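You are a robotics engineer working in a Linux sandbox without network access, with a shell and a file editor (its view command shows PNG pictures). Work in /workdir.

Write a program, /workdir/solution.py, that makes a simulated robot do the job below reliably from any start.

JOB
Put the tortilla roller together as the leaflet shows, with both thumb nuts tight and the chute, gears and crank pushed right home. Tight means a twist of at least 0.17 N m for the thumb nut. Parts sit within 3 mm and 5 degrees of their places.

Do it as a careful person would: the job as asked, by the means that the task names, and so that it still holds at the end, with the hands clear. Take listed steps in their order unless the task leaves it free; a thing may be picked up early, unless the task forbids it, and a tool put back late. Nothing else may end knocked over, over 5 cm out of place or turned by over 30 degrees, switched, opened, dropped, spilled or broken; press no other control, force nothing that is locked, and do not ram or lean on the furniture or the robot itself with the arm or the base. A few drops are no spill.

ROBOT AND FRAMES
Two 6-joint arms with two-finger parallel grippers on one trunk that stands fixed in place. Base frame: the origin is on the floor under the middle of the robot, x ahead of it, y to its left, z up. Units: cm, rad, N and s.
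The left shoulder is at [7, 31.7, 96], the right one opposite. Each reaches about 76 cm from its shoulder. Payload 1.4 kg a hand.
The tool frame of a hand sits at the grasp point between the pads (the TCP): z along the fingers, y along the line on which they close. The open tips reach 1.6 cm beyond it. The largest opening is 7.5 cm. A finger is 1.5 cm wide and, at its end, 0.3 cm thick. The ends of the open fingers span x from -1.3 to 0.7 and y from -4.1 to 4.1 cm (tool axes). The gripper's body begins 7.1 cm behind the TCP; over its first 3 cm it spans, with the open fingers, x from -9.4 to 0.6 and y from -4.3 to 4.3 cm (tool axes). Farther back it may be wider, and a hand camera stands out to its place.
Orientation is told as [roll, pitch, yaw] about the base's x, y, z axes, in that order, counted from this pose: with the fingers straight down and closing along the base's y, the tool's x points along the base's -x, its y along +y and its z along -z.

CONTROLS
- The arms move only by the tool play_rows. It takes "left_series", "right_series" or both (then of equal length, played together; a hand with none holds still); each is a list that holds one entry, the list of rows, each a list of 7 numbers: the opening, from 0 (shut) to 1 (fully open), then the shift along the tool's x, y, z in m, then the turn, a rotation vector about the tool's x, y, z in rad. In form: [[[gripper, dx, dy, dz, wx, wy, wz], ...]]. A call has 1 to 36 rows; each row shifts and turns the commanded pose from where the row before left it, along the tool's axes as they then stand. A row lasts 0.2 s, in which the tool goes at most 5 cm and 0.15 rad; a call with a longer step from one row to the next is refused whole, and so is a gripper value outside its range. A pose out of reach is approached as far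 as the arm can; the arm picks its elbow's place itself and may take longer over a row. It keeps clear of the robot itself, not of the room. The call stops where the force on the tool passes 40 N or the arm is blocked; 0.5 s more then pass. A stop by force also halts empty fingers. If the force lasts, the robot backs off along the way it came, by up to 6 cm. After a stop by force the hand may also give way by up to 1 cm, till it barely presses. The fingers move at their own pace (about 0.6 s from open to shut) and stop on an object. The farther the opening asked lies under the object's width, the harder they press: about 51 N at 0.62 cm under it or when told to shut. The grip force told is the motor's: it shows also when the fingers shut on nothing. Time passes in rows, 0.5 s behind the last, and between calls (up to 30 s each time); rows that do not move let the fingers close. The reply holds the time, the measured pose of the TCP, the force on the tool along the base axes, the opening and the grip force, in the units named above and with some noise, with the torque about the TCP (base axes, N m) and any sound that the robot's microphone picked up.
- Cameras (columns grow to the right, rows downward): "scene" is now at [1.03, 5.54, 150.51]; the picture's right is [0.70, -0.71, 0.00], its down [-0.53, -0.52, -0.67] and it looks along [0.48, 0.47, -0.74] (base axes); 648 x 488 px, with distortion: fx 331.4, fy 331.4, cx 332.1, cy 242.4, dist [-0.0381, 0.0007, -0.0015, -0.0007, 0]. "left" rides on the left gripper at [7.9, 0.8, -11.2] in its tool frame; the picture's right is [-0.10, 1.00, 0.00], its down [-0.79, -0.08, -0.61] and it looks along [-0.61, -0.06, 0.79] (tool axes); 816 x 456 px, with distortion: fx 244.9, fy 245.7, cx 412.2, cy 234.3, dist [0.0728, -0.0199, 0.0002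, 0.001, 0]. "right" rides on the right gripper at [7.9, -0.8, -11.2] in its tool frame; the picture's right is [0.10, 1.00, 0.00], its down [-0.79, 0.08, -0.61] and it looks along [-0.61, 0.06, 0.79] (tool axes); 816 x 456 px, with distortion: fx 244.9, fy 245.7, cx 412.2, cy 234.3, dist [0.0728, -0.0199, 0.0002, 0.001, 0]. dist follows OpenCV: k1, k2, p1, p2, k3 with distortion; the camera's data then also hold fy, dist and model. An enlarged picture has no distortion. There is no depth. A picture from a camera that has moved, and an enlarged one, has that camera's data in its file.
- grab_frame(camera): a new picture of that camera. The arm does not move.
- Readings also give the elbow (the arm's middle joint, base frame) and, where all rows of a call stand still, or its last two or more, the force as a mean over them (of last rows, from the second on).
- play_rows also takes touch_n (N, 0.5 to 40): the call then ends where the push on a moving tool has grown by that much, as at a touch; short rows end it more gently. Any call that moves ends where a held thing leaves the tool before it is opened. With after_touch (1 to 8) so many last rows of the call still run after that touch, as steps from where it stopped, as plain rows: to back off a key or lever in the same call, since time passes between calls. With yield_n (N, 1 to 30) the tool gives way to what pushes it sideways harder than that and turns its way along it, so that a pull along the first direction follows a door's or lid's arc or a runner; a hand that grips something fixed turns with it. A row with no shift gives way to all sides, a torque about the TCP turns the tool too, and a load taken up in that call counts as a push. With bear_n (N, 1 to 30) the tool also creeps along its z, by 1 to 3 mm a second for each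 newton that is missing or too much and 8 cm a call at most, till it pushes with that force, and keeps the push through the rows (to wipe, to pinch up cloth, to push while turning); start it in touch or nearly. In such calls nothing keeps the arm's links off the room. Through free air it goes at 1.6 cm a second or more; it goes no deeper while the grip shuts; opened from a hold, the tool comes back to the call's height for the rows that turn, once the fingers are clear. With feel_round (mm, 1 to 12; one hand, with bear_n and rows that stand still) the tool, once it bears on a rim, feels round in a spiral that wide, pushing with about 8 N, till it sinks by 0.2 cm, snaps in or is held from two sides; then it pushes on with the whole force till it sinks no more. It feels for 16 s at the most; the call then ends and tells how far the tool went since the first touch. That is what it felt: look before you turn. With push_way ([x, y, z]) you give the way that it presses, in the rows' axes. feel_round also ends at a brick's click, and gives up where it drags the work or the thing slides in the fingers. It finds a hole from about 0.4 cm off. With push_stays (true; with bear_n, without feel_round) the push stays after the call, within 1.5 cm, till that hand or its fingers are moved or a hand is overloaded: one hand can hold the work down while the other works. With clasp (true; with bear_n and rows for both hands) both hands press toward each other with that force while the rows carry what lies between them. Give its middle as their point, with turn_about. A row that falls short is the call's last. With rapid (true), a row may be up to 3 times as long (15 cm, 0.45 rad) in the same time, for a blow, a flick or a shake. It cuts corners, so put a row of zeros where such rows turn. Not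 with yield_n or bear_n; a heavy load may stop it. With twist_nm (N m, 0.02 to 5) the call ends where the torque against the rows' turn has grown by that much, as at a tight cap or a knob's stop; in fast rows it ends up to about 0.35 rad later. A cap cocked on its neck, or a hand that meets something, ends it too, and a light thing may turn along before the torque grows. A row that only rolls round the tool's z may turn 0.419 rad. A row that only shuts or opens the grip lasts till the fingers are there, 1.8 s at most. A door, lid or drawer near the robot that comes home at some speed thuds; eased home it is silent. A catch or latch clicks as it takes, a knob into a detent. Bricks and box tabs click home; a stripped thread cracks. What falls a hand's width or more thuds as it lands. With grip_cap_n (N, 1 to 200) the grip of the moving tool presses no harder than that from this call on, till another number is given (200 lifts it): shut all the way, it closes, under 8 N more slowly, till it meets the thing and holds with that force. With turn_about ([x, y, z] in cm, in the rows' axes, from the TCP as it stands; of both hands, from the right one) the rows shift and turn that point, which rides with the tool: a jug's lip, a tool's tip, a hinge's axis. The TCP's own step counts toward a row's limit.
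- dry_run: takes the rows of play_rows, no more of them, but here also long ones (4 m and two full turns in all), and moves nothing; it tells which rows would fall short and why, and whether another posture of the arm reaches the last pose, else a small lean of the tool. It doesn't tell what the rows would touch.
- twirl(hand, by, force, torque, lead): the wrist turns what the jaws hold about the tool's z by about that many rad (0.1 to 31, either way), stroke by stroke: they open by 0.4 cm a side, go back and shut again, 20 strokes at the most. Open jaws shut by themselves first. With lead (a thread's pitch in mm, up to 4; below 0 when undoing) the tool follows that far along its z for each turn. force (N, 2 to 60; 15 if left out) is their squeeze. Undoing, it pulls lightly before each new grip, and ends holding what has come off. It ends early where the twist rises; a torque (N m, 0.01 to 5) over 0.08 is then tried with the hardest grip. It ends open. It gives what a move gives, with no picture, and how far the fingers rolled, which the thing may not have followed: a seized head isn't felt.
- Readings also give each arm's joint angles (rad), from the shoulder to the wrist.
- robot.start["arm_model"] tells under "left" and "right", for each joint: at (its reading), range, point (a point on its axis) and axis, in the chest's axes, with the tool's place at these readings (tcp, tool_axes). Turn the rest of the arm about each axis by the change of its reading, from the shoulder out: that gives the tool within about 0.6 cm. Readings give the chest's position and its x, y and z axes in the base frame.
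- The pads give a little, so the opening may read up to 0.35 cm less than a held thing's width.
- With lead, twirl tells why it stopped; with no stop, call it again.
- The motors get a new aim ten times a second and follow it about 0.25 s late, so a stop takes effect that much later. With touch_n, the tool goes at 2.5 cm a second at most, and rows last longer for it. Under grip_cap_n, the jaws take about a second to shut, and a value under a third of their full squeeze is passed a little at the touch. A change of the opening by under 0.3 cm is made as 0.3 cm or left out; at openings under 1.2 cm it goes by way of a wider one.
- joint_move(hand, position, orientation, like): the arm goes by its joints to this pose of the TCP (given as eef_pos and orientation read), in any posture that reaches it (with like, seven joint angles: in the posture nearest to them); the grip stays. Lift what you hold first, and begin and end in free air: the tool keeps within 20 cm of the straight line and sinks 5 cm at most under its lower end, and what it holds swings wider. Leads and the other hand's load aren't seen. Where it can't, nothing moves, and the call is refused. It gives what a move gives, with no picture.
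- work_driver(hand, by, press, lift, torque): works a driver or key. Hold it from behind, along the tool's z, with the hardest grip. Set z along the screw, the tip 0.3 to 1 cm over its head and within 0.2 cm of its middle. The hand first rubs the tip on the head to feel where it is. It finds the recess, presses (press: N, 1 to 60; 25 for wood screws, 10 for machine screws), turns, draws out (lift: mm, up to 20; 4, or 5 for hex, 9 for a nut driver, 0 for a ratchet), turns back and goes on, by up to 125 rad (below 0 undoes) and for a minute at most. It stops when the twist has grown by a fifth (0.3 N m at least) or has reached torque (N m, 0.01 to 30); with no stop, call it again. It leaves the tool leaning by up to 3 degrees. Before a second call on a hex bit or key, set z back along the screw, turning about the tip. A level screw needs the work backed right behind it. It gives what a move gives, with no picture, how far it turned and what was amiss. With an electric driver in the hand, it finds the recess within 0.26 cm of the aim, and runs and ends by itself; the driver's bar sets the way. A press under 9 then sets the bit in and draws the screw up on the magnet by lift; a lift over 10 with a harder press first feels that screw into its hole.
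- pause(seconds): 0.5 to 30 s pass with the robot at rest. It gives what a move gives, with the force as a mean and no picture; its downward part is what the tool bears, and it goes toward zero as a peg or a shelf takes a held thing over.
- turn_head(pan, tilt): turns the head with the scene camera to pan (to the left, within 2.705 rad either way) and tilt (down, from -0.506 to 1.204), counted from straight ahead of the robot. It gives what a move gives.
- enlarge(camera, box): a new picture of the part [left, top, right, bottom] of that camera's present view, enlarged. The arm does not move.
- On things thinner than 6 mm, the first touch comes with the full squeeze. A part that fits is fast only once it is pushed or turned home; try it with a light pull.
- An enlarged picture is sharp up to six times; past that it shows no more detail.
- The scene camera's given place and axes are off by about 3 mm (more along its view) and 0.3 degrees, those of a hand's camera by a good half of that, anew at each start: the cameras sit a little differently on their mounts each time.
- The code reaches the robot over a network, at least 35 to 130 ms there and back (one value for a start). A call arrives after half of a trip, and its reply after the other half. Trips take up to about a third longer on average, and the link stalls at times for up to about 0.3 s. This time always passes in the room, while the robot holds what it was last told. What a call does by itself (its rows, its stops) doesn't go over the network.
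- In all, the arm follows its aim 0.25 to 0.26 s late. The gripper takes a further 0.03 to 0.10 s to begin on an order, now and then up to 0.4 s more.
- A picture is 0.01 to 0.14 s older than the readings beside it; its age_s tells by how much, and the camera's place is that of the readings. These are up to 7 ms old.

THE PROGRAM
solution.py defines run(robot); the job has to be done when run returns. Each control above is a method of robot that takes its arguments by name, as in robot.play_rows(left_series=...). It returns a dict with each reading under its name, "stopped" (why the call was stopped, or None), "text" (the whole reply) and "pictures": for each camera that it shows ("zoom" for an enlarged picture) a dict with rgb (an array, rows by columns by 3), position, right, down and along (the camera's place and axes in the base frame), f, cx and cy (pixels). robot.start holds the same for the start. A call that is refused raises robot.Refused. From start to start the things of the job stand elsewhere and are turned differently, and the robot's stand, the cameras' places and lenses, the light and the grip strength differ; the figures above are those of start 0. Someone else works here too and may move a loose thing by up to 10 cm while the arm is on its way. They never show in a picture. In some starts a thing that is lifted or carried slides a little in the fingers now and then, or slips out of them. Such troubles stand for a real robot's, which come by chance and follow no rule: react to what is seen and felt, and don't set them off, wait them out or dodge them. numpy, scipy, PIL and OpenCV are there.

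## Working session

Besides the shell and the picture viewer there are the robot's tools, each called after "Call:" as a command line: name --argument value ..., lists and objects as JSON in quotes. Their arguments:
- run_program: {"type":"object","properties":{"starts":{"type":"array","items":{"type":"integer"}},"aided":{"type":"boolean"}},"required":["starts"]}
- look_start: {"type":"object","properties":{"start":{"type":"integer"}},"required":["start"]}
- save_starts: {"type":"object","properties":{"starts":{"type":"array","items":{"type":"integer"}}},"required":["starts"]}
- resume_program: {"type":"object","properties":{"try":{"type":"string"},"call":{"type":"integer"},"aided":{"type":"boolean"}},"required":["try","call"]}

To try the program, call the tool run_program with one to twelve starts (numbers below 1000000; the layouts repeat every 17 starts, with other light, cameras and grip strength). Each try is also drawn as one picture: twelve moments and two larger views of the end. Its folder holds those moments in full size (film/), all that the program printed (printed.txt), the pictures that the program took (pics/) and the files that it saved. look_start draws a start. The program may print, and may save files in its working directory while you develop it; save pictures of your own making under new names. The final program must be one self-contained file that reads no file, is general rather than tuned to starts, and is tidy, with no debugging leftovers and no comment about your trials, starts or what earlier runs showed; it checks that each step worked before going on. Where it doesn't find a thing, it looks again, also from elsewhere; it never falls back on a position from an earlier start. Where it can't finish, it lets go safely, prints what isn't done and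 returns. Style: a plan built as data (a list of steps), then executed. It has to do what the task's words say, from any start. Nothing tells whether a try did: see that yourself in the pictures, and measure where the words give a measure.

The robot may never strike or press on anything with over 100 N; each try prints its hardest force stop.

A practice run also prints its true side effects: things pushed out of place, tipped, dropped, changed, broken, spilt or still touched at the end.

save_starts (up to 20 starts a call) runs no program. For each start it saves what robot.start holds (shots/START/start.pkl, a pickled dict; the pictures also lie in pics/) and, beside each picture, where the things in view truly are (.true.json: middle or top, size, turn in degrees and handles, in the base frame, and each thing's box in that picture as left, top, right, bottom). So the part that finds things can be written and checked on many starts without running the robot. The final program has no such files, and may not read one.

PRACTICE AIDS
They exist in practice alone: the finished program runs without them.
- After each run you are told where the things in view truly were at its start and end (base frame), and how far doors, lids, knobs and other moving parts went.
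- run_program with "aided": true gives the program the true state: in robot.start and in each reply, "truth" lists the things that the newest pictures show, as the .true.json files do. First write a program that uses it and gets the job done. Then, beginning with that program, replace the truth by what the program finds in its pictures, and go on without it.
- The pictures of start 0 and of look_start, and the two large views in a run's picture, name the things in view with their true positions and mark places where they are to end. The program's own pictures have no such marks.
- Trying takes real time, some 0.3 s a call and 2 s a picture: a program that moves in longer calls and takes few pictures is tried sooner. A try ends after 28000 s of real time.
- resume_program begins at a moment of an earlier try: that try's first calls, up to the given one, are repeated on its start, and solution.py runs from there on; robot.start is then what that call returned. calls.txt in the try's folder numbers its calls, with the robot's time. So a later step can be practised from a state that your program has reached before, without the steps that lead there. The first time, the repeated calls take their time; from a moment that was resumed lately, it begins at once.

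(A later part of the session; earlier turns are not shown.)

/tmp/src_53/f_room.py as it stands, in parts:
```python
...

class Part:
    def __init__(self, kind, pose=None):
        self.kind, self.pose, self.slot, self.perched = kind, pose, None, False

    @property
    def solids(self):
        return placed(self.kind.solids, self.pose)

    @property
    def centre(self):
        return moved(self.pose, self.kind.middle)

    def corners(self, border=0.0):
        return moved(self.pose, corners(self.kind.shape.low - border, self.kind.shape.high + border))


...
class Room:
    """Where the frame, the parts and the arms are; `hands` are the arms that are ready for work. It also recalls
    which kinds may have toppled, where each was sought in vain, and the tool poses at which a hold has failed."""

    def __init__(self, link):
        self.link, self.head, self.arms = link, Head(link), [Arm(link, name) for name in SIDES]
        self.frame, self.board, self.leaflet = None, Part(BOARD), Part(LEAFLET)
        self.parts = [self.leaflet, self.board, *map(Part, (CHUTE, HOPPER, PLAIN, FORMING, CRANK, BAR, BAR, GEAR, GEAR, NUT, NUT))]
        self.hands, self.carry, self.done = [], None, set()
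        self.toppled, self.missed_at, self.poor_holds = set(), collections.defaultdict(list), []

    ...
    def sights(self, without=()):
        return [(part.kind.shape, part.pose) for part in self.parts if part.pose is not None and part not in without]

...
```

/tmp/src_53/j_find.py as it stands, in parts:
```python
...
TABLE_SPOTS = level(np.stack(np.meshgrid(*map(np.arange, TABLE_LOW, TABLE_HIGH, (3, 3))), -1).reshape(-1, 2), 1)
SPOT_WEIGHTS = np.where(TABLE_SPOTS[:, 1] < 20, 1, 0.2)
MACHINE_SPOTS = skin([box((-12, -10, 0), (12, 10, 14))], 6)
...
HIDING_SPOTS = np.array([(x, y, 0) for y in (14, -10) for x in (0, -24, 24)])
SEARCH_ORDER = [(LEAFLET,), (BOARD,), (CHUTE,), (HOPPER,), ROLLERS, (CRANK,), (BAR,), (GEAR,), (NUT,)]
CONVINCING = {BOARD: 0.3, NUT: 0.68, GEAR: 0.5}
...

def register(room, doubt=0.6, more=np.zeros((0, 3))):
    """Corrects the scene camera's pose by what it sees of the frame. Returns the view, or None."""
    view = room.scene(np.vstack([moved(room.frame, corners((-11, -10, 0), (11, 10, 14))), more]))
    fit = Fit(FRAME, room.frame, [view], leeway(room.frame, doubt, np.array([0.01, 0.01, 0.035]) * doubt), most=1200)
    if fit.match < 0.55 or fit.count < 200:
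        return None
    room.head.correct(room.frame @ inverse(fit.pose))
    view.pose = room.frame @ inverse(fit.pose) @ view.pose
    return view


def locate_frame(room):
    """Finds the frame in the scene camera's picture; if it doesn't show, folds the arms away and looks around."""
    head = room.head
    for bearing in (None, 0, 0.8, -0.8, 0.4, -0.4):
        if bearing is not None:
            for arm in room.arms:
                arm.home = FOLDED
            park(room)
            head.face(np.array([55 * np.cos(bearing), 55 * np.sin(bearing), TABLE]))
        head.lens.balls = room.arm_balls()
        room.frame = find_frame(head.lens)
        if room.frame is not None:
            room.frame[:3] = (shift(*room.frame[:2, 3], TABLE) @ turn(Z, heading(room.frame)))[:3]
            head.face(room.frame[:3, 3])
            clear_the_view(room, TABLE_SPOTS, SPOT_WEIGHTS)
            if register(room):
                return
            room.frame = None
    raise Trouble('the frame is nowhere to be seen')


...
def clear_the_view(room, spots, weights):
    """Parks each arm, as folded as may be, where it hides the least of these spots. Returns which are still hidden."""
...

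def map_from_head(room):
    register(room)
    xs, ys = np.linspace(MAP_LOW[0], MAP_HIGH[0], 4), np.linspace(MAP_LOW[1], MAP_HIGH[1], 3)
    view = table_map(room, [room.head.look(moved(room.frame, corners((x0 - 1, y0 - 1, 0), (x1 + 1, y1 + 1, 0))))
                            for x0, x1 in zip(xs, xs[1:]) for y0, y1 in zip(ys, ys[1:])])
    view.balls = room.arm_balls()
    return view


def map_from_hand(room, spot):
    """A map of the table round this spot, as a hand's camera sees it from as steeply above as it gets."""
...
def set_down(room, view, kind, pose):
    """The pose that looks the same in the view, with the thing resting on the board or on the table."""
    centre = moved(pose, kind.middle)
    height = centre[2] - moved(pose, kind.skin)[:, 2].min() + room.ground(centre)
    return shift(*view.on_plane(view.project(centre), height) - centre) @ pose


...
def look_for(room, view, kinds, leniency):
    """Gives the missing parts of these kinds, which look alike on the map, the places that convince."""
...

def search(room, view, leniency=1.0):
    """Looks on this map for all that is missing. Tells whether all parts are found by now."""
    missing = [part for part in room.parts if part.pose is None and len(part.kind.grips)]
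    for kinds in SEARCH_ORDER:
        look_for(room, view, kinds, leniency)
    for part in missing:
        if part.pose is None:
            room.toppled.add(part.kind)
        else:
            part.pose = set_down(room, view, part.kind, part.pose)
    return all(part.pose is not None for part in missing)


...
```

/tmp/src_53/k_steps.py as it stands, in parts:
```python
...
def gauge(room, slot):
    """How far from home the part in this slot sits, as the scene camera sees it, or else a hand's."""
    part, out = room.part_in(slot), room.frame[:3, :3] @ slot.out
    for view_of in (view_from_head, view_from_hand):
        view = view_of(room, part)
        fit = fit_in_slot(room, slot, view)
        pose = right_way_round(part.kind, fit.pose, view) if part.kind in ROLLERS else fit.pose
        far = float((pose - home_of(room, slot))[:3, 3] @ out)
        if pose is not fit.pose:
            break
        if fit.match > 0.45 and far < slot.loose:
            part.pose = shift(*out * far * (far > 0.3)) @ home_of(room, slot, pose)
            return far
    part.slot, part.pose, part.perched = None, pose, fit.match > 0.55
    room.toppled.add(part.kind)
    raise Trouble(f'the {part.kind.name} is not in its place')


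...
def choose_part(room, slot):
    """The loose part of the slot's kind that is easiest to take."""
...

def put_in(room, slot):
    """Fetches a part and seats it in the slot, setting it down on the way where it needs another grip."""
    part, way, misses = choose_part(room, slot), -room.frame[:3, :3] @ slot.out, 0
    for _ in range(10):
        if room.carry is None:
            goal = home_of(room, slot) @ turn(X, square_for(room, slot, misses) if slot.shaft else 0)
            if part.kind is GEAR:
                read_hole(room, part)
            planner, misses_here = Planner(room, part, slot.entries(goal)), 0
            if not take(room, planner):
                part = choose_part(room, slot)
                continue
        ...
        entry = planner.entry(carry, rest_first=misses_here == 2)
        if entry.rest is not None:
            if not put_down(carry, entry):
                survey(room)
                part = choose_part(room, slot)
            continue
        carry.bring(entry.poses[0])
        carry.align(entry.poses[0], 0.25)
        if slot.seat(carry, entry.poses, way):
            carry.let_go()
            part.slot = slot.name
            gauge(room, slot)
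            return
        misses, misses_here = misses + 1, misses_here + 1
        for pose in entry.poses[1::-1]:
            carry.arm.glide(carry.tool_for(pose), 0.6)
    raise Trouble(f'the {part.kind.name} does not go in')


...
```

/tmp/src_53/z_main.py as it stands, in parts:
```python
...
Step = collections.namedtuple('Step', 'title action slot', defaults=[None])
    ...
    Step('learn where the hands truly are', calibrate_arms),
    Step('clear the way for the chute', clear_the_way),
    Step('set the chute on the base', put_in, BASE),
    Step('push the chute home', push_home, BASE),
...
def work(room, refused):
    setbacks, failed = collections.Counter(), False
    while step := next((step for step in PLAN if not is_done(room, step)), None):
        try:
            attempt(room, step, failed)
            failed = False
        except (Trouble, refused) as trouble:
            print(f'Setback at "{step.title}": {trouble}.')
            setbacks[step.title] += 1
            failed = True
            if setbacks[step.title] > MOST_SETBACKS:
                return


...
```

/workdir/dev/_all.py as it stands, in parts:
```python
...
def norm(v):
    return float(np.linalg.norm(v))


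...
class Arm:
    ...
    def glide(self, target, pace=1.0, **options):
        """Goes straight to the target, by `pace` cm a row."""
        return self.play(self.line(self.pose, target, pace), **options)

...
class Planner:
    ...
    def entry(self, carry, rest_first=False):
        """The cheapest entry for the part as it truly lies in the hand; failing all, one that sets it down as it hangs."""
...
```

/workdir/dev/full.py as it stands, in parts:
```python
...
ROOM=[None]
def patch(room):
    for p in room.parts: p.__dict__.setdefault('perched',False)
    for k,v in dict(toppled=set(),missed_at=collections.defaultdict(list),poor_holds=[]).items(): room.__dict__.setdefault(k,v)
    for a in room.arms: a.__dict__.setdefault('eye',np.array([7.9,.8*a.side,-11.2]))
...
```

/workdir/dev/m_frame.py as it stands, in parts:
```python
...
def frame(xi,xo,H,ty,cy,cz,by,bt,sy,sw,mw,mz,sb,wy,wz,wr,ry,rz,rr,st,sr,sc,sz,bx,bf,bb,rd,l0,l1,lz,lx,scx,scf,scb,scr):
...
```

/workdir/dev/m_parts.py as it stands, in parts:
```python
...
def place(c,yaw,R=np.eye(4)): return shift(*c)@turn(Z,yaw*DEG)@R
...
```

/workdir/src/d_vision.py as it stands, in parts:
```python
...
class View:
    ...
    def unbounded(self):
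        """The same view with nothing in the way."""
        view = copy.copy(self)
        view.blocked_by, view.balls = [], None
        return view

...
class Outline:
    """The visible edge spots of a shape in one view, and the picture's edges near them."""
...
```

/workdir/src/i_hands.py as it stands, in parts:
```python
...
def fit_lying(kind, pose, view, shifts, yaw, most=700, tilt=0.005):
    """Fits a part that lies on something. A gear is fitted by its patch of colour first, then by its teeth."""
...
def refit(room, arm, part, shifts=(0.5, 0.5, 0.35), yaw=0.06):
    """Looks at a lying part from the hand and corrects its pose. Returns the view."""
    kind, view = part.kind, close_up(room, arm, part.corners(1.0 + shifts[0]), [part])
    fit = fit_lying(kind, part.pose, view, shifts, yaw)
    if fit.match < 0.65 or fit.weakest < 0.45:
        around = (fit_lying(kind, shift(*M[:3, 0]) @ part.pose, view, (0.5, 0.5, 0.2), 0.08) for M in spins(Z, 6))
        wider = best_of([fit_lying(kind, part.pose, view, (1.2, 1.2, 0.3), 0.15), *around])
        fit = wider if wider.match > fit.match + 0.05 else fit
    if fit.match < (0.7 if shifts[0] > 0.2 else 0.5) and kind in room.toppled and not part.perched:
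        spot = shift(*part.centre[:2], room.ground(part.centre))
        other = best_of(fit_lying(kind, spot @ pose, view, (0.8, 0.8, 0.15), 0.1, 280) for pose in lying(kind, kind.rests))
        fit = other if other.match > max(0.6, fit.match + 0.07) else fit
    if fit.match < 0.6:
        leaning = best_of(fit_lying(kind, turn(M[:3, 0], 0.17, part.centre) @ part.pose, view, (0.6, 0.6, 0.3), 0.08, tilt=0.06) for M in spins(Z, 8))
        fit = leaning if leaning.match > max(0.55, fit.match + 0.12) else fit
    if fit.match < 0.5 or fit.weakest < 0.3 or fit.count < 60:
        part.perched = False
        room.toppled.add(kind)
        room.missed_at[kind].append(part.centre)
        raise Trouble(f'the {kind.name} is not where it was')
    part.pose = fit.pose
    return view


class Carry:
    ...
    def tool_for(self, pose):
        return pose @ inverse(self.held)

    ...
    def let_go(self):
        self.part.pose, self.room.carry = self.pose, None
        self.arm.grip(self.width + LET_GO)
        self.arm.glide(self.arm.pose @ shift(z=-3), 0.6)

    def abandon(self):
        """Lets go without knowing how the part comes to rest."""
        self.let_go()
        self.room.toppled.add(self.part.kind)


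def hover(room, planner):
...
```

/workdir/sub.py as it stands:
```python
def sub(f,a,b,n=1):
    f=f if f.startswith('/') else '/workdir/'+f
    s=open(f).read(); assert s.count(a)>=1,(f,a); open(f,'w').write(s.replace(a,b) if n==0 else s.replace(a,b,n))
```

View /workdir/pics/v.png

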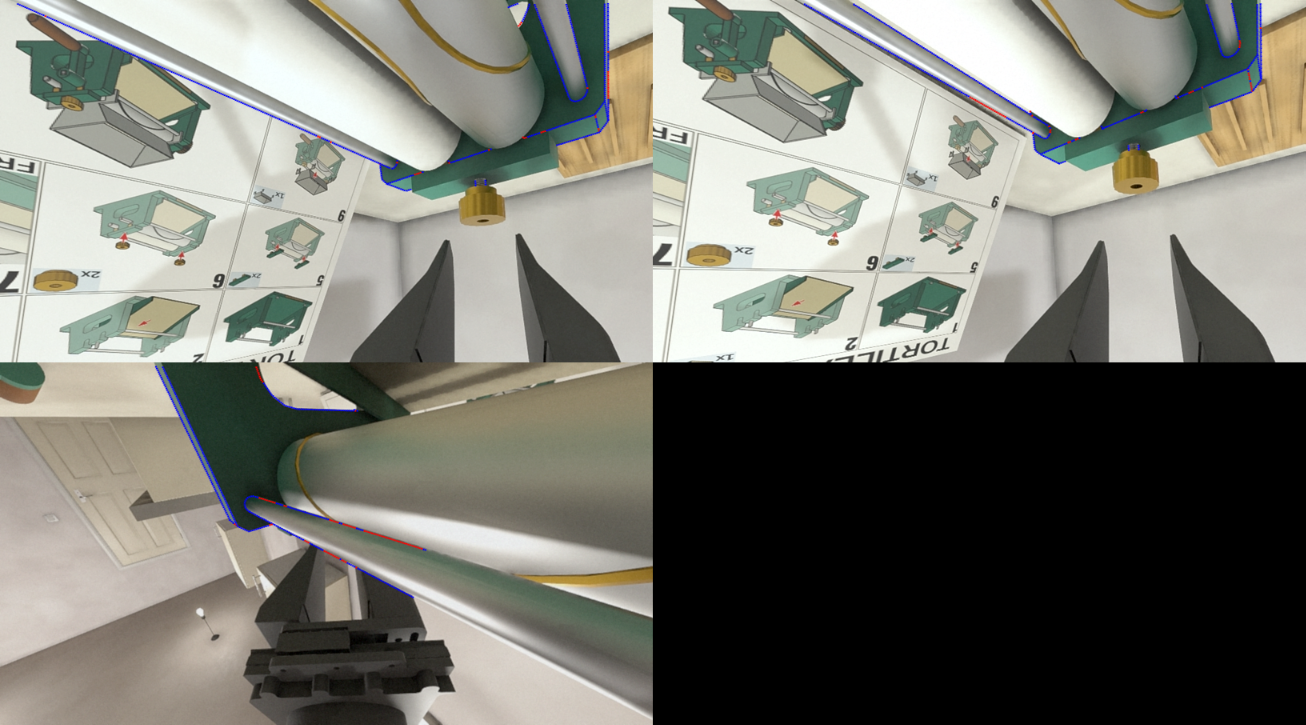

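```bash
cd /workdir; python - <<'E'
from sub import sub
sub('src/f_room.py','''class Part:
    def __init__(self, kind, pose=None):
        self.kind, self.pose, self.slot, self.perched = kind, pose, None, False
''','''class Part:
    """A thing and where it is taken to be. It may sit in a slot, be perched on the machine, or have got lost from that place."""

    def __init__(self, kind, pose=None):
        self.kind, self.pose, self.slot, self.perched, self.lost = kind, pose, None, False, False
''')
sub('src/f_room.py','''    which kinds may have toppled, where each was sought in vain, and the tool poses at which a hold has failed."""''',
'''    which kinds may have toppled, where each was sought in vain, the tool poses at which a hold has failed,
    and the spots of the table that the head could not see."""''')
sub('src/f_room.py','''self.poor_holds = set(), collections.defaultdict(list), []''','''self.poor_holds, self.unseen = set(), collections.defaultdict(list), [], np.zeros((0, 3))''')
sub('src/i_hands.py','''        part.perched = False
        room.toppled.add(kind)
''','''        part.perched, part.lost = False, True
        room.toppled.add(kind)
''')
sub('src/i_hands.py','''        self.let_go()
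        self.room.toppled.add(self.part.kind)
''','''        self.let_go()
        self.part.lost = True
        self.room.toppled.add(self.part.kind)
''')
sub('src/k_steps.py','''    part.slot, part.pose, part.perched = None, pose, fit.match > 0.55
''','''    part.slot, part.pose, part.perched, part.lost = None, pose, fit.match > 0.55, fit.match <= 0.55
''')
sub('src/j_find.py','''def map_from_head(room):
    register(room)
''','''def map_from_head(room):
''')
sub('src/j_find.py','''def register(room, doubt=0.6, more=np.zeros((0, 3))):''','''def register(room, doubt, more=np.zeros((0, 3))):''')
sub('src/j_find.py','''            if register(room):
''','''            if register(room, 0.6) and register(room, 0.2):
''')
s=open('src/j_find.py').read(); i=s.index('def search(room, view')
s=s[:i]+'''def missing_things(room):
    return [part for part in room.parts if part.pose is None and part is not room.leaflet]


def search(room, view, leniency=1.0):
    """Looks on this map for all that is missing."""
    missing = [part for part in missing_things(room) if part is not room.board]
    for kinds in SEARCH_ORDER:
        look_for(room, view, kinds, leniency)
    for part in missing:
        if part.pose is None:
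            room.toppled.add(part.kind)
        else:
            part.pose = set_down(room, view, part.kind, part.pose)


def confirm(room, view):
    """Forgets the places of the things that are lost, and of those that the map ought to show there and doesn't."""
    for part in room.parts:
        part.pose, part.lost = None if part.lost else part.pose, False
    for part in room.parts:
        if part.pose is not None and part.slot is None:
            view.blocked_by = room.sights([room.board, part]) + [(FRAME, room.frame)]
            fit = fit_lying(part.kind, part.pose, view, (0.2, 0.2, 0.01), 0.03, 280)
            if fit.count > 0.5 * len(Outline(part.kind.shape, part.pose, view.unbounded(), 280).points):
                shown = fit.match > 0.8 * CONVINCING.get(part.kind, 0.57)
                part.pose, part.perched = fit.pose if shown else None, part.perched and shown


def search_from_head(room):
    """Maps the table; if something doesn't show, once more with the arms parked elsewhere."""
    hidden = clear_the_view(room, TABLE_SPOTS, SPOT_WEIGHTS)
    view = map_from_head(room)
    confirm(room, view)
    search(room, view)
    if missing_things(room):
        hidden &= clear_the_view(room, TABLE_SPOTS, SPOT_WEIGHTS * np.where(hidden, 1, 0.03))
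        search(room, map_from_head(room), 0.9)
    room.unseen = TABLE_SPOTS[hidden]


def search_from_hands(room):
    """Looks for what is still missing with the hands' cameras, first where the head saw least."""
    for spot in sorted(HIDING_SPOTS, key=lambda spot: -(np.linalg.norm(room.unseen - spot, axis=1) < 14).sum()):
        if room.hands and missing_things(room):
            with contextlib.suppress(Trouble):
                search(room, map_from_hand(room, spot), 1.1)
    clear_the_view(room, MACHINE_SPOTS, 0.2)


def survey(room):
    """Finds all loose things, or makes sure that they still lie where they did."""
    fixtures = [(part, part.pose) for part in (room.leaflet, room.board)]
    search_from_head(room)
    search_from_hands(room)
    for part, pose in fixtures:
        part.pose = pose if part.pose is None else part.pose
'''
open('src/j_find.py','w').write(s)
sub('src/z_main.py','''    Step('clear the way for the chute', clear_the_way),
''','''    Step('find what the head could not see', search_from_hands),
    Step('clear the way for the chute', clear_the_way),
''')
sub('src/z_main.py','except (Trouble, refused) as trouble:','except (Trouble, refused, np.linalg.LinAlgError) as trouble:')
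sub('src/k_steps.py','''        if slot.seat(carry, entry.poses, way):
            carry.let_go()
            part.slot = slot.name
            gauge(room, slot)
            return
        misses, misses_here = misses + 1, misses_here + 1
        for pose in entry.poses[1::-1]:
            carry.arm.glide(carry.tool_for(pose), 0.6)
''','''        if stays_in(carry, slot, entry.poses):
            carry.let_go()
            part.slot = slot.name
            gauge(room, slot)
            return
        misses, misses_here = misses + 1, misses_here + 1
''')
sub('src/k_steps.py','''    part, way, misses = choose_part(room, slot), -room.frame[:3, :3] @ slot.out, 0
''','''    part, misses = choose_part(room, slot), 0
''')
sub('src/k_steps.py','''def put_in(room, slot):
''','''def stays_in(carry, slot, poses):
    """Seats the part, or else draws it back. Tells whether it stays at the slot: seated, fallen out of the hand, or caught."""
    with contextlib.suppress(Trouble):
        if slot.seat(carry, poses, -carry.room.frame[:3, :3] @ slot.out):
            return True
    return carry.arm.opening < 0.1 or any(carry.arm.glide(carry.tool_for(pose), 0.6, touch_n=28) for pose in poses[1::-1])


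def put_in(room, slot):
''')
E
grep -n 'scan\|perched\|toppled' dev/full.py dev/mock*.py | head; cat mock.sh; cat dev/mock.py
```

```text
dev/full.py:30:    for p in room.parts: p.__dict__.setdefault('perched',False)
dev/full.py:31:    for k,v in dict(toppled=set(),missed_at=collections.defaultdict(list),poor_holds=[]).items(): room.__dict__.setdefault(k,v)
dev/mock.py:31:lib.scan=lambda room: (clear_the_view(room,TABLE_SPOTS,SPOT_WEIGHTS),T.__setitem__(0,T[0]+8))
#!/bin/bash
cd /workdir/dev; export OMP_NUM_THREADS=1 OPENBLAS_NUM_THREADS=1
python mock.py $1 0 1 2 3 4 5 6 7 8 > /tmp/m1.txt 2>&1 & python mock.py $1 9 10 11 12 13 14 15 16 > /tmp/m2.txt 2>&1; wait; cat /tmp/m1.txt /tmp/m2.txt
"""kinematic mock of the whole plan: no pictures, no physics"""
from run import *
import run as runmod
rng=np.random.default_rng(0); T=[0.]; OUT=[]; ROOM=[None]; V=[0]; SPIN={}
def put(arm,pose):
    r=arm.reading_for(pose); R=arm.link.readings
    R[arm.name+'_eef_pos']=r[:3,3]; R[arm.name+'_orientation']=Rotation.from_matrix(r[:3,:3]*[-1,1,-1]).as_euler('xyz')
def play(self,poses,openings=None,**o):
    T[0]+=.2*len(poses)+.6; put(self,poses[-1])
    if openings is not None: self.asked=openings[-1]
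    self.link.readings[self.name+'_opening']=self.asked if self.asked>0 else (ROOM[0].carry.width if ROOM[0].carry else 2.25 if openings is not None else 0)
def grip(self,o,**k): self.asked=o; T[0]+=1.2; self.link.readings[self.name+'_opening']=o or 2.25; self.link.readings[self.name+'_wrist_torque']=[0,0,1]
Arm.play=play; Arm.grip=grip; Arm.bear=lambda *a,**k:None; Arm.check_mount=lambda s:None
lib.sight=lambda *a,**k:True
def refit(room,arm,part,shifts=(.5,),yaw=.06): part.pose=nudge(rng.normal(size=6)*[1,1,.3,0,0,.08]*shifts[0]*.2,part.centre)@part.pose
lib.refit=refit; lib.right_way_round=lambda k,p,*a:p
def made_out(c):
    if not hasattr(c,'m'): c.m=1; c.held=nudge(rng.normal(size=6)*[.1,.02,.1,.005,.012,.005],(0,0,1))@c.held
    return True
Carry.made_out=made_out; Carry.measure=lambda c:True; Carry.gripping=lambda c:True
def gauge(room,slot):
    p=room.part_in(slot); park(room); out=room.frame[:3,:3]@slot.out; h=home_of(room,slot,p.pose); far=(p.pose-h)[:3,3]@out; p.pose=shift(*out*far*(far>.3))@h; return far
lib.gauge=gauge
def read_square(room,slot,attempt):
    axle,side=home_of(room,slot.shaft),np.sign(slot.place[0]); wanted=room.frame[:3,:3]@unit((side*.85,-.35,.45))
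    look_from(room,moved(axle,side*9.8*X),lambda ways:-5*ways@wanted); return SPIN[slot.shaft.name]
lib.read_square=read_square
lib.read_hole=lambda room,part: look_from(room,part.centre,lambda ways:5*np.abs(np.abs(ways@part.pose[:3,0])-.75))
def tighten(room,slot):
    nut=room.part_in(slot); arm,tools=best_stroke(room,nut); arm.asked=NUT_OPENING; go_to(room,arm,shift(z=2.5)@tools[0]); OUT.append(f'T{arm.name[0]}{len(tools)*5}'); nut.pose=home_of(room,slot); T[0]+=130; park(room)
lib.scan=lambda room: (clear_the_view(room,TABLE_SPOTS,SPOT_WEIGHTS),T.__setitem__(0,T[0]+8))
def locate(room): pass
for i,s in enumerate(lib.PLAN):
    if s.action is lib.tighten: lib.PLAN[i]=s._replace(action=tighten)
    if s.action is lib.locate_frame: lib.PLAN[i]=s._replace(action=locate)
def wrap_fn(owner,name,after):
    f=getattr(owner,name)
    def g(*a,**k): r=f(*a,**k); after(r,*a,**k); return r
    setattr(owner,name,g)
def _p(r,room,part,h):
    OUT.append(f'{part.kind.name[:2]}:{h.arm.name[0]}{h.cost:.0f}'+('~' if h.drag is not None else ''))
    if V[0]: print(part.kind.name,rel(room,part.pose),h.arm.name,round(h.cost,1),round(h.width,1),(inverse(room.frame)@part.pose@h.same@h.grip)[:3,1:].T.round(2).tolist())
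wrap_fn(lib,'pinch',_p); wrap_fn(lib,'put_down',lambda r,c,e:OUT.append('>' if r else '>?'))
_route=lib.route
def route_(arm,a,b,*x,**k):
    t=time.process_time(); r=_route(arm,a,b,*x,**k); t=time.process_time()-t
    if r is None or t>3: OUT.append(f'[route {"FAIL" if r is None else "slow"} {t:.0f}s]'); pickle.dump((arm.name,arm.errors,a,b,x),open(f'/workdir/dev/cache/route_{K[0]}.pkl','wb'))
    return r
lib.route=route_; K=[0]
def make(k,seed):
    global rng
    rng=np.random.default_rng(seed*100+k); K[0]=k
    room=surveyed(k); room.parts=room.parts[-2:]+room.parts[:-2]; ROOM[0]=room; T[0]=0; OUT.clear(); SPIN.update(rear=rng.uniform(-.8,.8),front=float(os.environ.get('SQ',rng.uniform(-.8,.8))))
    for a in room.arms: a.errors[a.ZEROS]=rng.normal(size=6)*a.SIZES[a.ZEROS]*.8; put(a,links(a.side,FOLDED)[-1]); a.home=FOLDED
    return room
def simulate(k,seed=0):
    room=make(k,seed); t0=time.process_time(); lib.MOST_SETBACKS=1
    class Ref(Exception): pass
    lib.print=lambda s: OUT.append('\n      !!'+s[11:]+'\n     ')
    lib.work(room,Ref)
    print(f'{k:2d}',*OUT,f'| {T[0]:.0f}s cpu {time.process_time()-t0:.0f}','OK' if all(is_done(room,s) for s in lib.PLAN) else 'FAIL',flush=True); return room
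if __name__=='__main__':
    seed=int(sys.argv[1]); V[0]=len(sys.argv)==3
    for k in map(int,sys.argv[2:]): simulate(k,seed)
```

```bash
cd /workdir; python - <<'E'
from sub import sub
sub('src/j_find.py','''    missing = [part for part in missing_things(room) if part is not room.board]
    for kinds in SEARCH_ORDER:
        look_for(room, view, kinds, leniency)
    for part in missing:
        if part.pose is None:
            room.toppled.add(part.kind)
        else:
            part.pose = set_down(room, view, part.kind, part.pose)
''','''    for kinds in SEARCH_ORDER:
        look_for(room, view, kinds, leniency)
    for part in room.parts:
        if len(part.kind.grips) and part.pose is None:
            room.toppled.add(part.kind)
        elif len(part.kind.grips) and not (part.slot or part.perched):
            part.pose = set_down(room, view, part.kind, part.pose)
''')
sub('dev/full.py',"p.__dict__.setdefault('perched',False)","p.__dict__.setdefault('perched',False); p.__dict__.setdefault('lost',False)")
sub('dev/full.py',"poor_holds=[])","poor_holds=[],unseen=np.zeros((0,3)))")
sub('dev/full.py',"    ROOM[0]=room\n    patch(room)\n","    ROOM[0]=room\n    patch(room)\n    if 'clear the way for the chute' in room.done: room.done.add('find what the head could not see')\n")
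sub('dev/mock.py',"lib.scan=lambda room: (clear_the_view(room,TABLE_SPOTS,SPOT_WEIGHTS),T.__setitem__(0,T[0]+8))","lib.search_from_head=lambda room: (clear_the_view(room,TABLE_SPOTS,SPOT_WEIGHTS),T.__setitem__(0,T[0]+8),[setattr(p,'lost',False) for p in room.parts])\ndef _tr(room,slot,start,by,f=lib.turn_roller): f(room,slot,start,by); SPIN[slot.name]=start+by; OUT.append('turn')\nlib.turn_roller=_tr")
E
for r in 53_30 53_24 53_34; do echo "#### $r"; grep -B12 'hand met something' runs/0${r/_/_start}/log.txt | grep -v 'nut m=.*0.0s\|^--' | cut -c1-175 | grep 'hold\|call\|Setback\|fit#'; done
```

```text
#### 53_30
 hold NONE
 hold plain roller left cost=24.1 w=2.7 p=[-10.9  14.7   2.5] z=[ 0.7   0.54 -0.47] y=[-0.06  0.7   0.71]
   call97 left {} p=[67.87, 11.25, 77.81] f=[-3.0, 0.1, 0.5] tq=[0.0, 0.11, -0.02] o=5.7 g=0.1  
   fit#76 plain m=0.84 w=0.79 n=279 d=[-0.05 -0.37 -0.01] [-0.1 -0.3  0.5] 0.1s
 hold plain roller left cost=22.9 w=2.6 p=[-10.3  14.8   2.5] z=[ 0.7   0.45 -0.55] y=[-0.02  0.79  0.62]
   call99 left {} p=[69.06, 9.46, 77.19] f=[0.0, -0.1, -0.1] tq=[-0.01, -0.02, -0.04] o=3.78 g=0.0  
   fit#77 plain m=0.80 w=0.74 n=483 d=[ 0.31  0.11 -0.06] [-0.4 -0.1 -0. ] 0.1s
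   call101 left {'touch_n': 20} p=[70.32, 8.92, 76.71] f=[2.9, 0.1, 0.8] tq=[-0.1, 0.05, -0.05] o=3.74 g=47.8 stopped in row 6 (left hand): the force on the tool changed by as
   call102 left {} p=[70.52, 8.63, 76.51] f=[-3.1, 11.3, 7.7] tq=[-0.74, -0.08, -1.01] o=3.74 g=48.0  
   call103 left {} p=[68.02, 10.5, 76.9] f=[2.5, -1.3, -4.0] tq=[-0.11, -0.01, 0.01] o=3.74 g=47.5  
Setback at "lay the plain roller in the rear slots": the hand met something on its way to the plain roller.
   call153 left {} p=[21.39, 29.8, 102.22] f=[1.8, -0.2, 1.2] tq=[-0.03, -0.05, 0.04] o=1.95 g=0.0  
 hold plain roller left cost=10.1 w=4.0 p=[-25.2  11.8   2.9] z=[ 0.06  0.5  -0.86] y=[0.13 0.85 0.5 ]
   call154 left {} p=[64.9, 23.38, 79.72] f=[-5.4, 2.4, 0.5] tq=[-0.01, 0.0, -0.03] o=7.01 g=0.1  
   fit#86 plain m=0.67 w=0.56 n=472 d=[ 0.04 -0.05 -0.15] [ -3.  -17.4  -0.8] 0.1s
 hold plain roller left cost=9.5 w=4.0 p=[-25.1  11.9   2.8] z=[ 0.07  0.46 -0.88] y=[0.14 0.87 0.47]
   call156 left {} p=[66.29, 23.31, 78.03] f=[-6.9, 1.1, 1.9] tq=[0.02, -0.07, -0.01] o=5.22 g=0.1  
   fit#87 plain m=0.66 w=0.50 n=488 d=[ 0.04  0.11 -0.11] [-1.8 -9.9  0. ] 0.1s
   call158 left {'touch_n': 20} p=[66.42, 23.43, 76.47] f=[0.0, -1.6, 2.8] tq=[-0.02, 0.2, -0.01] o=5.18 g=0.1 stopped in row 7 (left hand): the force on the tool changed by a
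   call159 left {} p=[66.5, 23.48, 76.26] f=[-16.9, 0.3, 14.9] tq=[-0.12, 0.47, -0.06] o=5.22 g=0.3  
   call160 left {} p=[65.18, 23.59, 78.62] f=[2.1, -0.7, -0.6] tq=[0.02, 0.03, 0.01] o=5.22 g=0.1  
Setback at "lay the plain roller in the rear slots": the hand met something on its way to the plain roller.
#### 53_24
 hold plain roller left cost=21.7 w=1.2 p=[-30.2  23.5   2.4] z=[-0.15  0.86 -0.48] y=[-0.18  0.45  0.87]
   call108 left {} p=[76.19, 26.73, 87.0] f=[-6.0, 1.0, 1.8] tq=[-0.05, -0.05, -0.03] o=4.16 g=0.0  
   call109 left {} p=[74.5, 31.29, 80.68] f=[-5.4, 0.4, 2.4] tq=[0.02, -0.02, 0.0] o=4.16 g=0.0  
   fit#82 plain m=0.84 w=0.82 n=460 d=[-0.67  1.21 -0.23] [-3.7 11.6 -0.3] 0.1s
 hold plain roller left cost=21.8 w=1.2 p=[-31.4  22.8   2.1] z=[-0.15  0.84 -0.51] y=[-0.18  0.49  0.85]
   call111 left {} p=[76.07, 32.78, 79.38] f=[-7.3, 0.3, 3.2] tq=[-0.01, -0.05, 0.04] o=2.36 g=0.0  
   fit#83 plain m=0.88 w=0.83 n=451 d=[-0.04  0.13 -0.05] [-5.1 12.9  0.1] 0.1s
   call113 left {'touch_n': 20} p=[78.62, 32.13, 84.22] f=[0.7, -0.4, -1.6] tq=[0.02, 0.14, -0.03] o=2.36 g=0.2 stopped in row 13 (left hand): the force on the tool passed its
   call114 left {} p=[77.85, 32.52, 81.17] f=[7.5, -0.9, -3.1] tq=[0.02, 0.01, -0.01] o=2.36 g=0.2 stopped in row 5 (left hand): the force on the tool passed its limit a 
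   call115 left {} p=[75.39, 32.95, 81.88] f=[5.9, -0.4, -1.1] tq=[0.05, -0.04, 0.01] o=2.36 g=0.1  
Setback at "lay the plain roller in the rear slots": the hand met something on its way to the plain roller.
   fit#397 other m=0.29 w=0.24 n=438 d=[-0.1  -0.02  0.1 ] [-0.  17.7  0.4] 0.1s
   fit#398 other m=0.36 w=0.29 n=429 d=[-0.09  0.04  0.06] [ 0.3 12.5 -0.1] 0.1s
 hold crank right cost=5.6 w=2.1 p=[ 32.5 -15.4   2.1] z=[-0.  0. -1.] y=[-0.23  0.97  0.  ]
   call526 right {} p=[39.49, -29.71, 79.91] f=[0.5, 0.1, -0.5] tq=[0.02, 0.01, -0.02] o=5.14 g=0.0  
   fit#399 crank m=0.83 w=0.78 n=476 d=[-0.22 -0.25  0.08] [-0.7 -0.2  0.2] 0.2s
 hold crank right cost=5.8 w=2.1 p=[ 32.7 -15.6   2.1] z=[ 0.01  0.   -1.  ] y=[-0.23  0.97  0.  ]
   call528 right {} p=[39.38, -29.88, 78.08] f=[1.0, 0.6, 2.1] tq=[-0.02, 0.04, -0.03] o=3.34 g=0.0  
   fit#400 crank m=0.80 w=0.75 n=505 d=[-0.03  0.07 -0.05] [-0.2  0.2  0.1] 0.1s
   call530 right {'touch_n': 20} p=[39.26, -29.34, 77.31] f=[1.0, -2.1, 3.8] tq=[0.04, -0.1, 0.0] o=3.33 g=0.0 stopped in row 6 (right hand): the force on the tool changed by 
   call531 right {} p=[39.08, -29.31, 76.9] f=[-3.2, -6.1, 27.5] tq=[0.07, -0.52, -0.09] o=3.3 g=0.1  
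   call532 right {} p=[39.43, -29.53, 78.92] f=[1.9, -0.4, -1.6] tq=[0.05, -0.04, -0.03] o=3.34 g=0.1  
Setback at "put the crank on the forming roller": the hand met something on its way to the crank.
#### 53_34
   fit#193 frame m=0.61 w=0.48 n=197 d=[0.   0.03 0.13] [-0.5 -0.  -0. ] 0.1s
   fit#194 nut m=0.84 w=0.81 n=384 d=[ 0.1   0.01 -0.05] [0.2 0.2 4.2] 0.1s
   fit#195 nut m=0.84 w=0.82 n=360 d=[ 0.11 -0.   -0.06] [ 0.2  0.2 -7.9] 0.1s
   fit#196 nut m=0.84 w=0.81 n=384 d=[ 0.1   0.01 -0.05] [ 0.2  0.2 -2.4] 0.1s
 hold nut left cost=2.1 w=2.3 p=[-13.7  -2.8   1.9] z=[ 0.52  0.23 -0.82] y=[-0.41  0.91  0.  ]
   call310 left {} p=[30.79, 48.75, 77.44] f=[-0.3, 1.1, -0.1] tq=[0.03, 0.0, 0.01] o=3.51 g=0.1  
   fit#197 nut m=0.78 w=0.76 n=422 d=[-0.04  0.05 -0.05] [-0.3 -0.4  1.5] 0.1s
   fit#199 nut m=0.78 w=0.76 n=422 d=[-0.04  0.05 -0.05] [-0.3 -0.4 -5.1] 0.1s
   call312 left {'touch_n': 20} p=[31.75, 48.15, 76.16] f=[-4.8, 2.3, 3.0] tq=[-0.49, -0.44, -0.1] o=3.49 g=0.0 stopped in row 6 (left hand): the force on the tool changed by 
   call313 left {} p=[31.8, 48.19, 76.05] f=[-14.2, 4.4, 11.4] tq=[-1.16, -1.8, -0.36] o=3.5 g=0.0  
   call314 left {} p=[29.45, 49.66, 78.72] f=[-0.1, -0.5, -0.8] tq=[0.01, -0.01, 0.02] o=3.51 g=0.1  
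Setback at "start a thumb nut on the left stud": the hand met something on its way to the nut.
```

```bash
cd /workdir; grep -n -i -A12 'def crank\|^CRANK' src/c_models.py | cut -c1-200 | head -50; grep -n -A14 'def grips' src/c_models.py; grep -n 'FINGER\|^HAND' src/c_models.py | head; for d in runs/04[5-9]_* runs/05*; do grep -A8 '^ hold crank' $d/log.txt | grep 'hold crank\|Setback\|touch_n' | tail -n +2 | cut -c1-130 | sed "s|^|${d:5:11} |" | grep 'hold\|Setb' | head -2; done | grep -c .
```

```text
145:def crank():
146-    end = (0, -6.6)
147-    shape = Shape(prism(circle(1.09), 0, 2.2, [rectangle(-0.455, 0.455, -0.455, 0.455)], at=ALONG_X),
148-                  block((0.2, -0.69, -5.75), (1.2, 0.69, -0.85)), lathe([(1.07, 0.2), (1.07, 1.2)], 32, end, at=ALONG_X),
149-                  lathe([(0.9, 1.2), (1.09, 1.8), (1.09, 6.0), (0.78, 6.6)], 32, end, at=ALONG_X, paint='brass'), paint='green')
150-    solids = [rod(1.1, 0, 2.2, at=ALONG_X), box((0.2, -0.7, -6.6), (1.2, 0.7, 0)), rod(1.1, 0.2, 6.6, end, ALONG_X)]
151-    ways = grips((0.7, 0, -2.4), X, Y, 1.0, (0.8,), FULL_TURN) + grips((0.7, 0, -3.4), X, Y, 1.0, (0.8,), FULL_TURN, 0.2)
152-    ways += grips((2.0, 0, 0), Z, Y, 2.15, (0.6,), FULL_TURN, 1) + grips((3.2, *end), Z, Y, 2.15, (0.7,), FULL_TURN, 3)
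153-    return Kind('crank', 'green', shape, solids, ways, [turn(X, np.pi / 2), turn(X, -np.pi / 2), turn(Y, -np.pi / 2)])
154-
155-
156-def hopper():
157-    plate = mirrored([(4.3, 2.5), (4.3, 0), (4.92, 0), (4.92, 1.2), (5.88, 1.2), (5.88, 0), (6.4, 0), (6.4, 3), (3.04, 3), (5.35, 7.8)])
48:def grips(point, closing, approach, width, depths, tilts=range(-70, 71, 10), cost=0.0):
49-    """Ways to pinch a point: (the tool's pose, the width held, how poor a hold it is)."""
50-    found = []
51-    for depth in depths:
52-        for tilt in tilts:
53-            z = rotation(np.multiply(closing, tilt * DEG)) @ approach
54-            for y in (np.array(closing, float), np.negative(closing)):
55-                pose = rigid(np.array([np.cross(y, z), y, z]).T, point) @ shift(0.35 * depth - 0.06, 0, depth - FINGER_END)
56-                found.append((pose, width, cost + 0.5 * (max(depths) - depth)))
57-    return found
58-
59-
60-def all_round(ways, turns):
61-    return [(M @ pose, width, cost) for M in turns for pose, width, cost in ways]
62-
10:TOOTH, RIDGE, FINGER_END = 2 * np.pi / 28, 2 * np.pi / 18, 1.55
55:                pose = rigid(np.array([np.cross(y, z), y, z]).T, point) @ shift(0.35 * depth - 0.06, 0, depth - FINGER_END)
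190:FINGER = np.array([(-6.5, -7.6, 0.45, 2.5), (-5.0, -6.3, 0.39, 2.1), (-1.1, -3.05, 0.11, 0.67), (FINGER_END, -0.5, 0.0, 0.27)])
191:FINGER_EDGE = 0.6
195:    """FINGER's rows give, from base to tip: z, the x of the sloping edge, the set-back of the pad and the thickness."""
196:    fingers = [loft([level(rectangle(x, FINGER_EDGE, *sorted(k * (opening / 2 + back + np.array([0, thick])))), z)
197:                     for z, x, back, thick in FINGER[0 if with_body else 1:]]) for k in (-1, 1)]
205:        x, back, thick = (np.interp(z, FINGER[:, 0], FINGER[:, k]) for k in (1, 2, 3))
207:        across = np.linspace(x + radius, FINGER_EDGE - radius, int((FINGER_EDGE - x) / (0.45 + 1.2 * radius)) + 1)
214:HAND = hand_balls()
39grep: runs/046_start1/log.txt: No such file or directory
```

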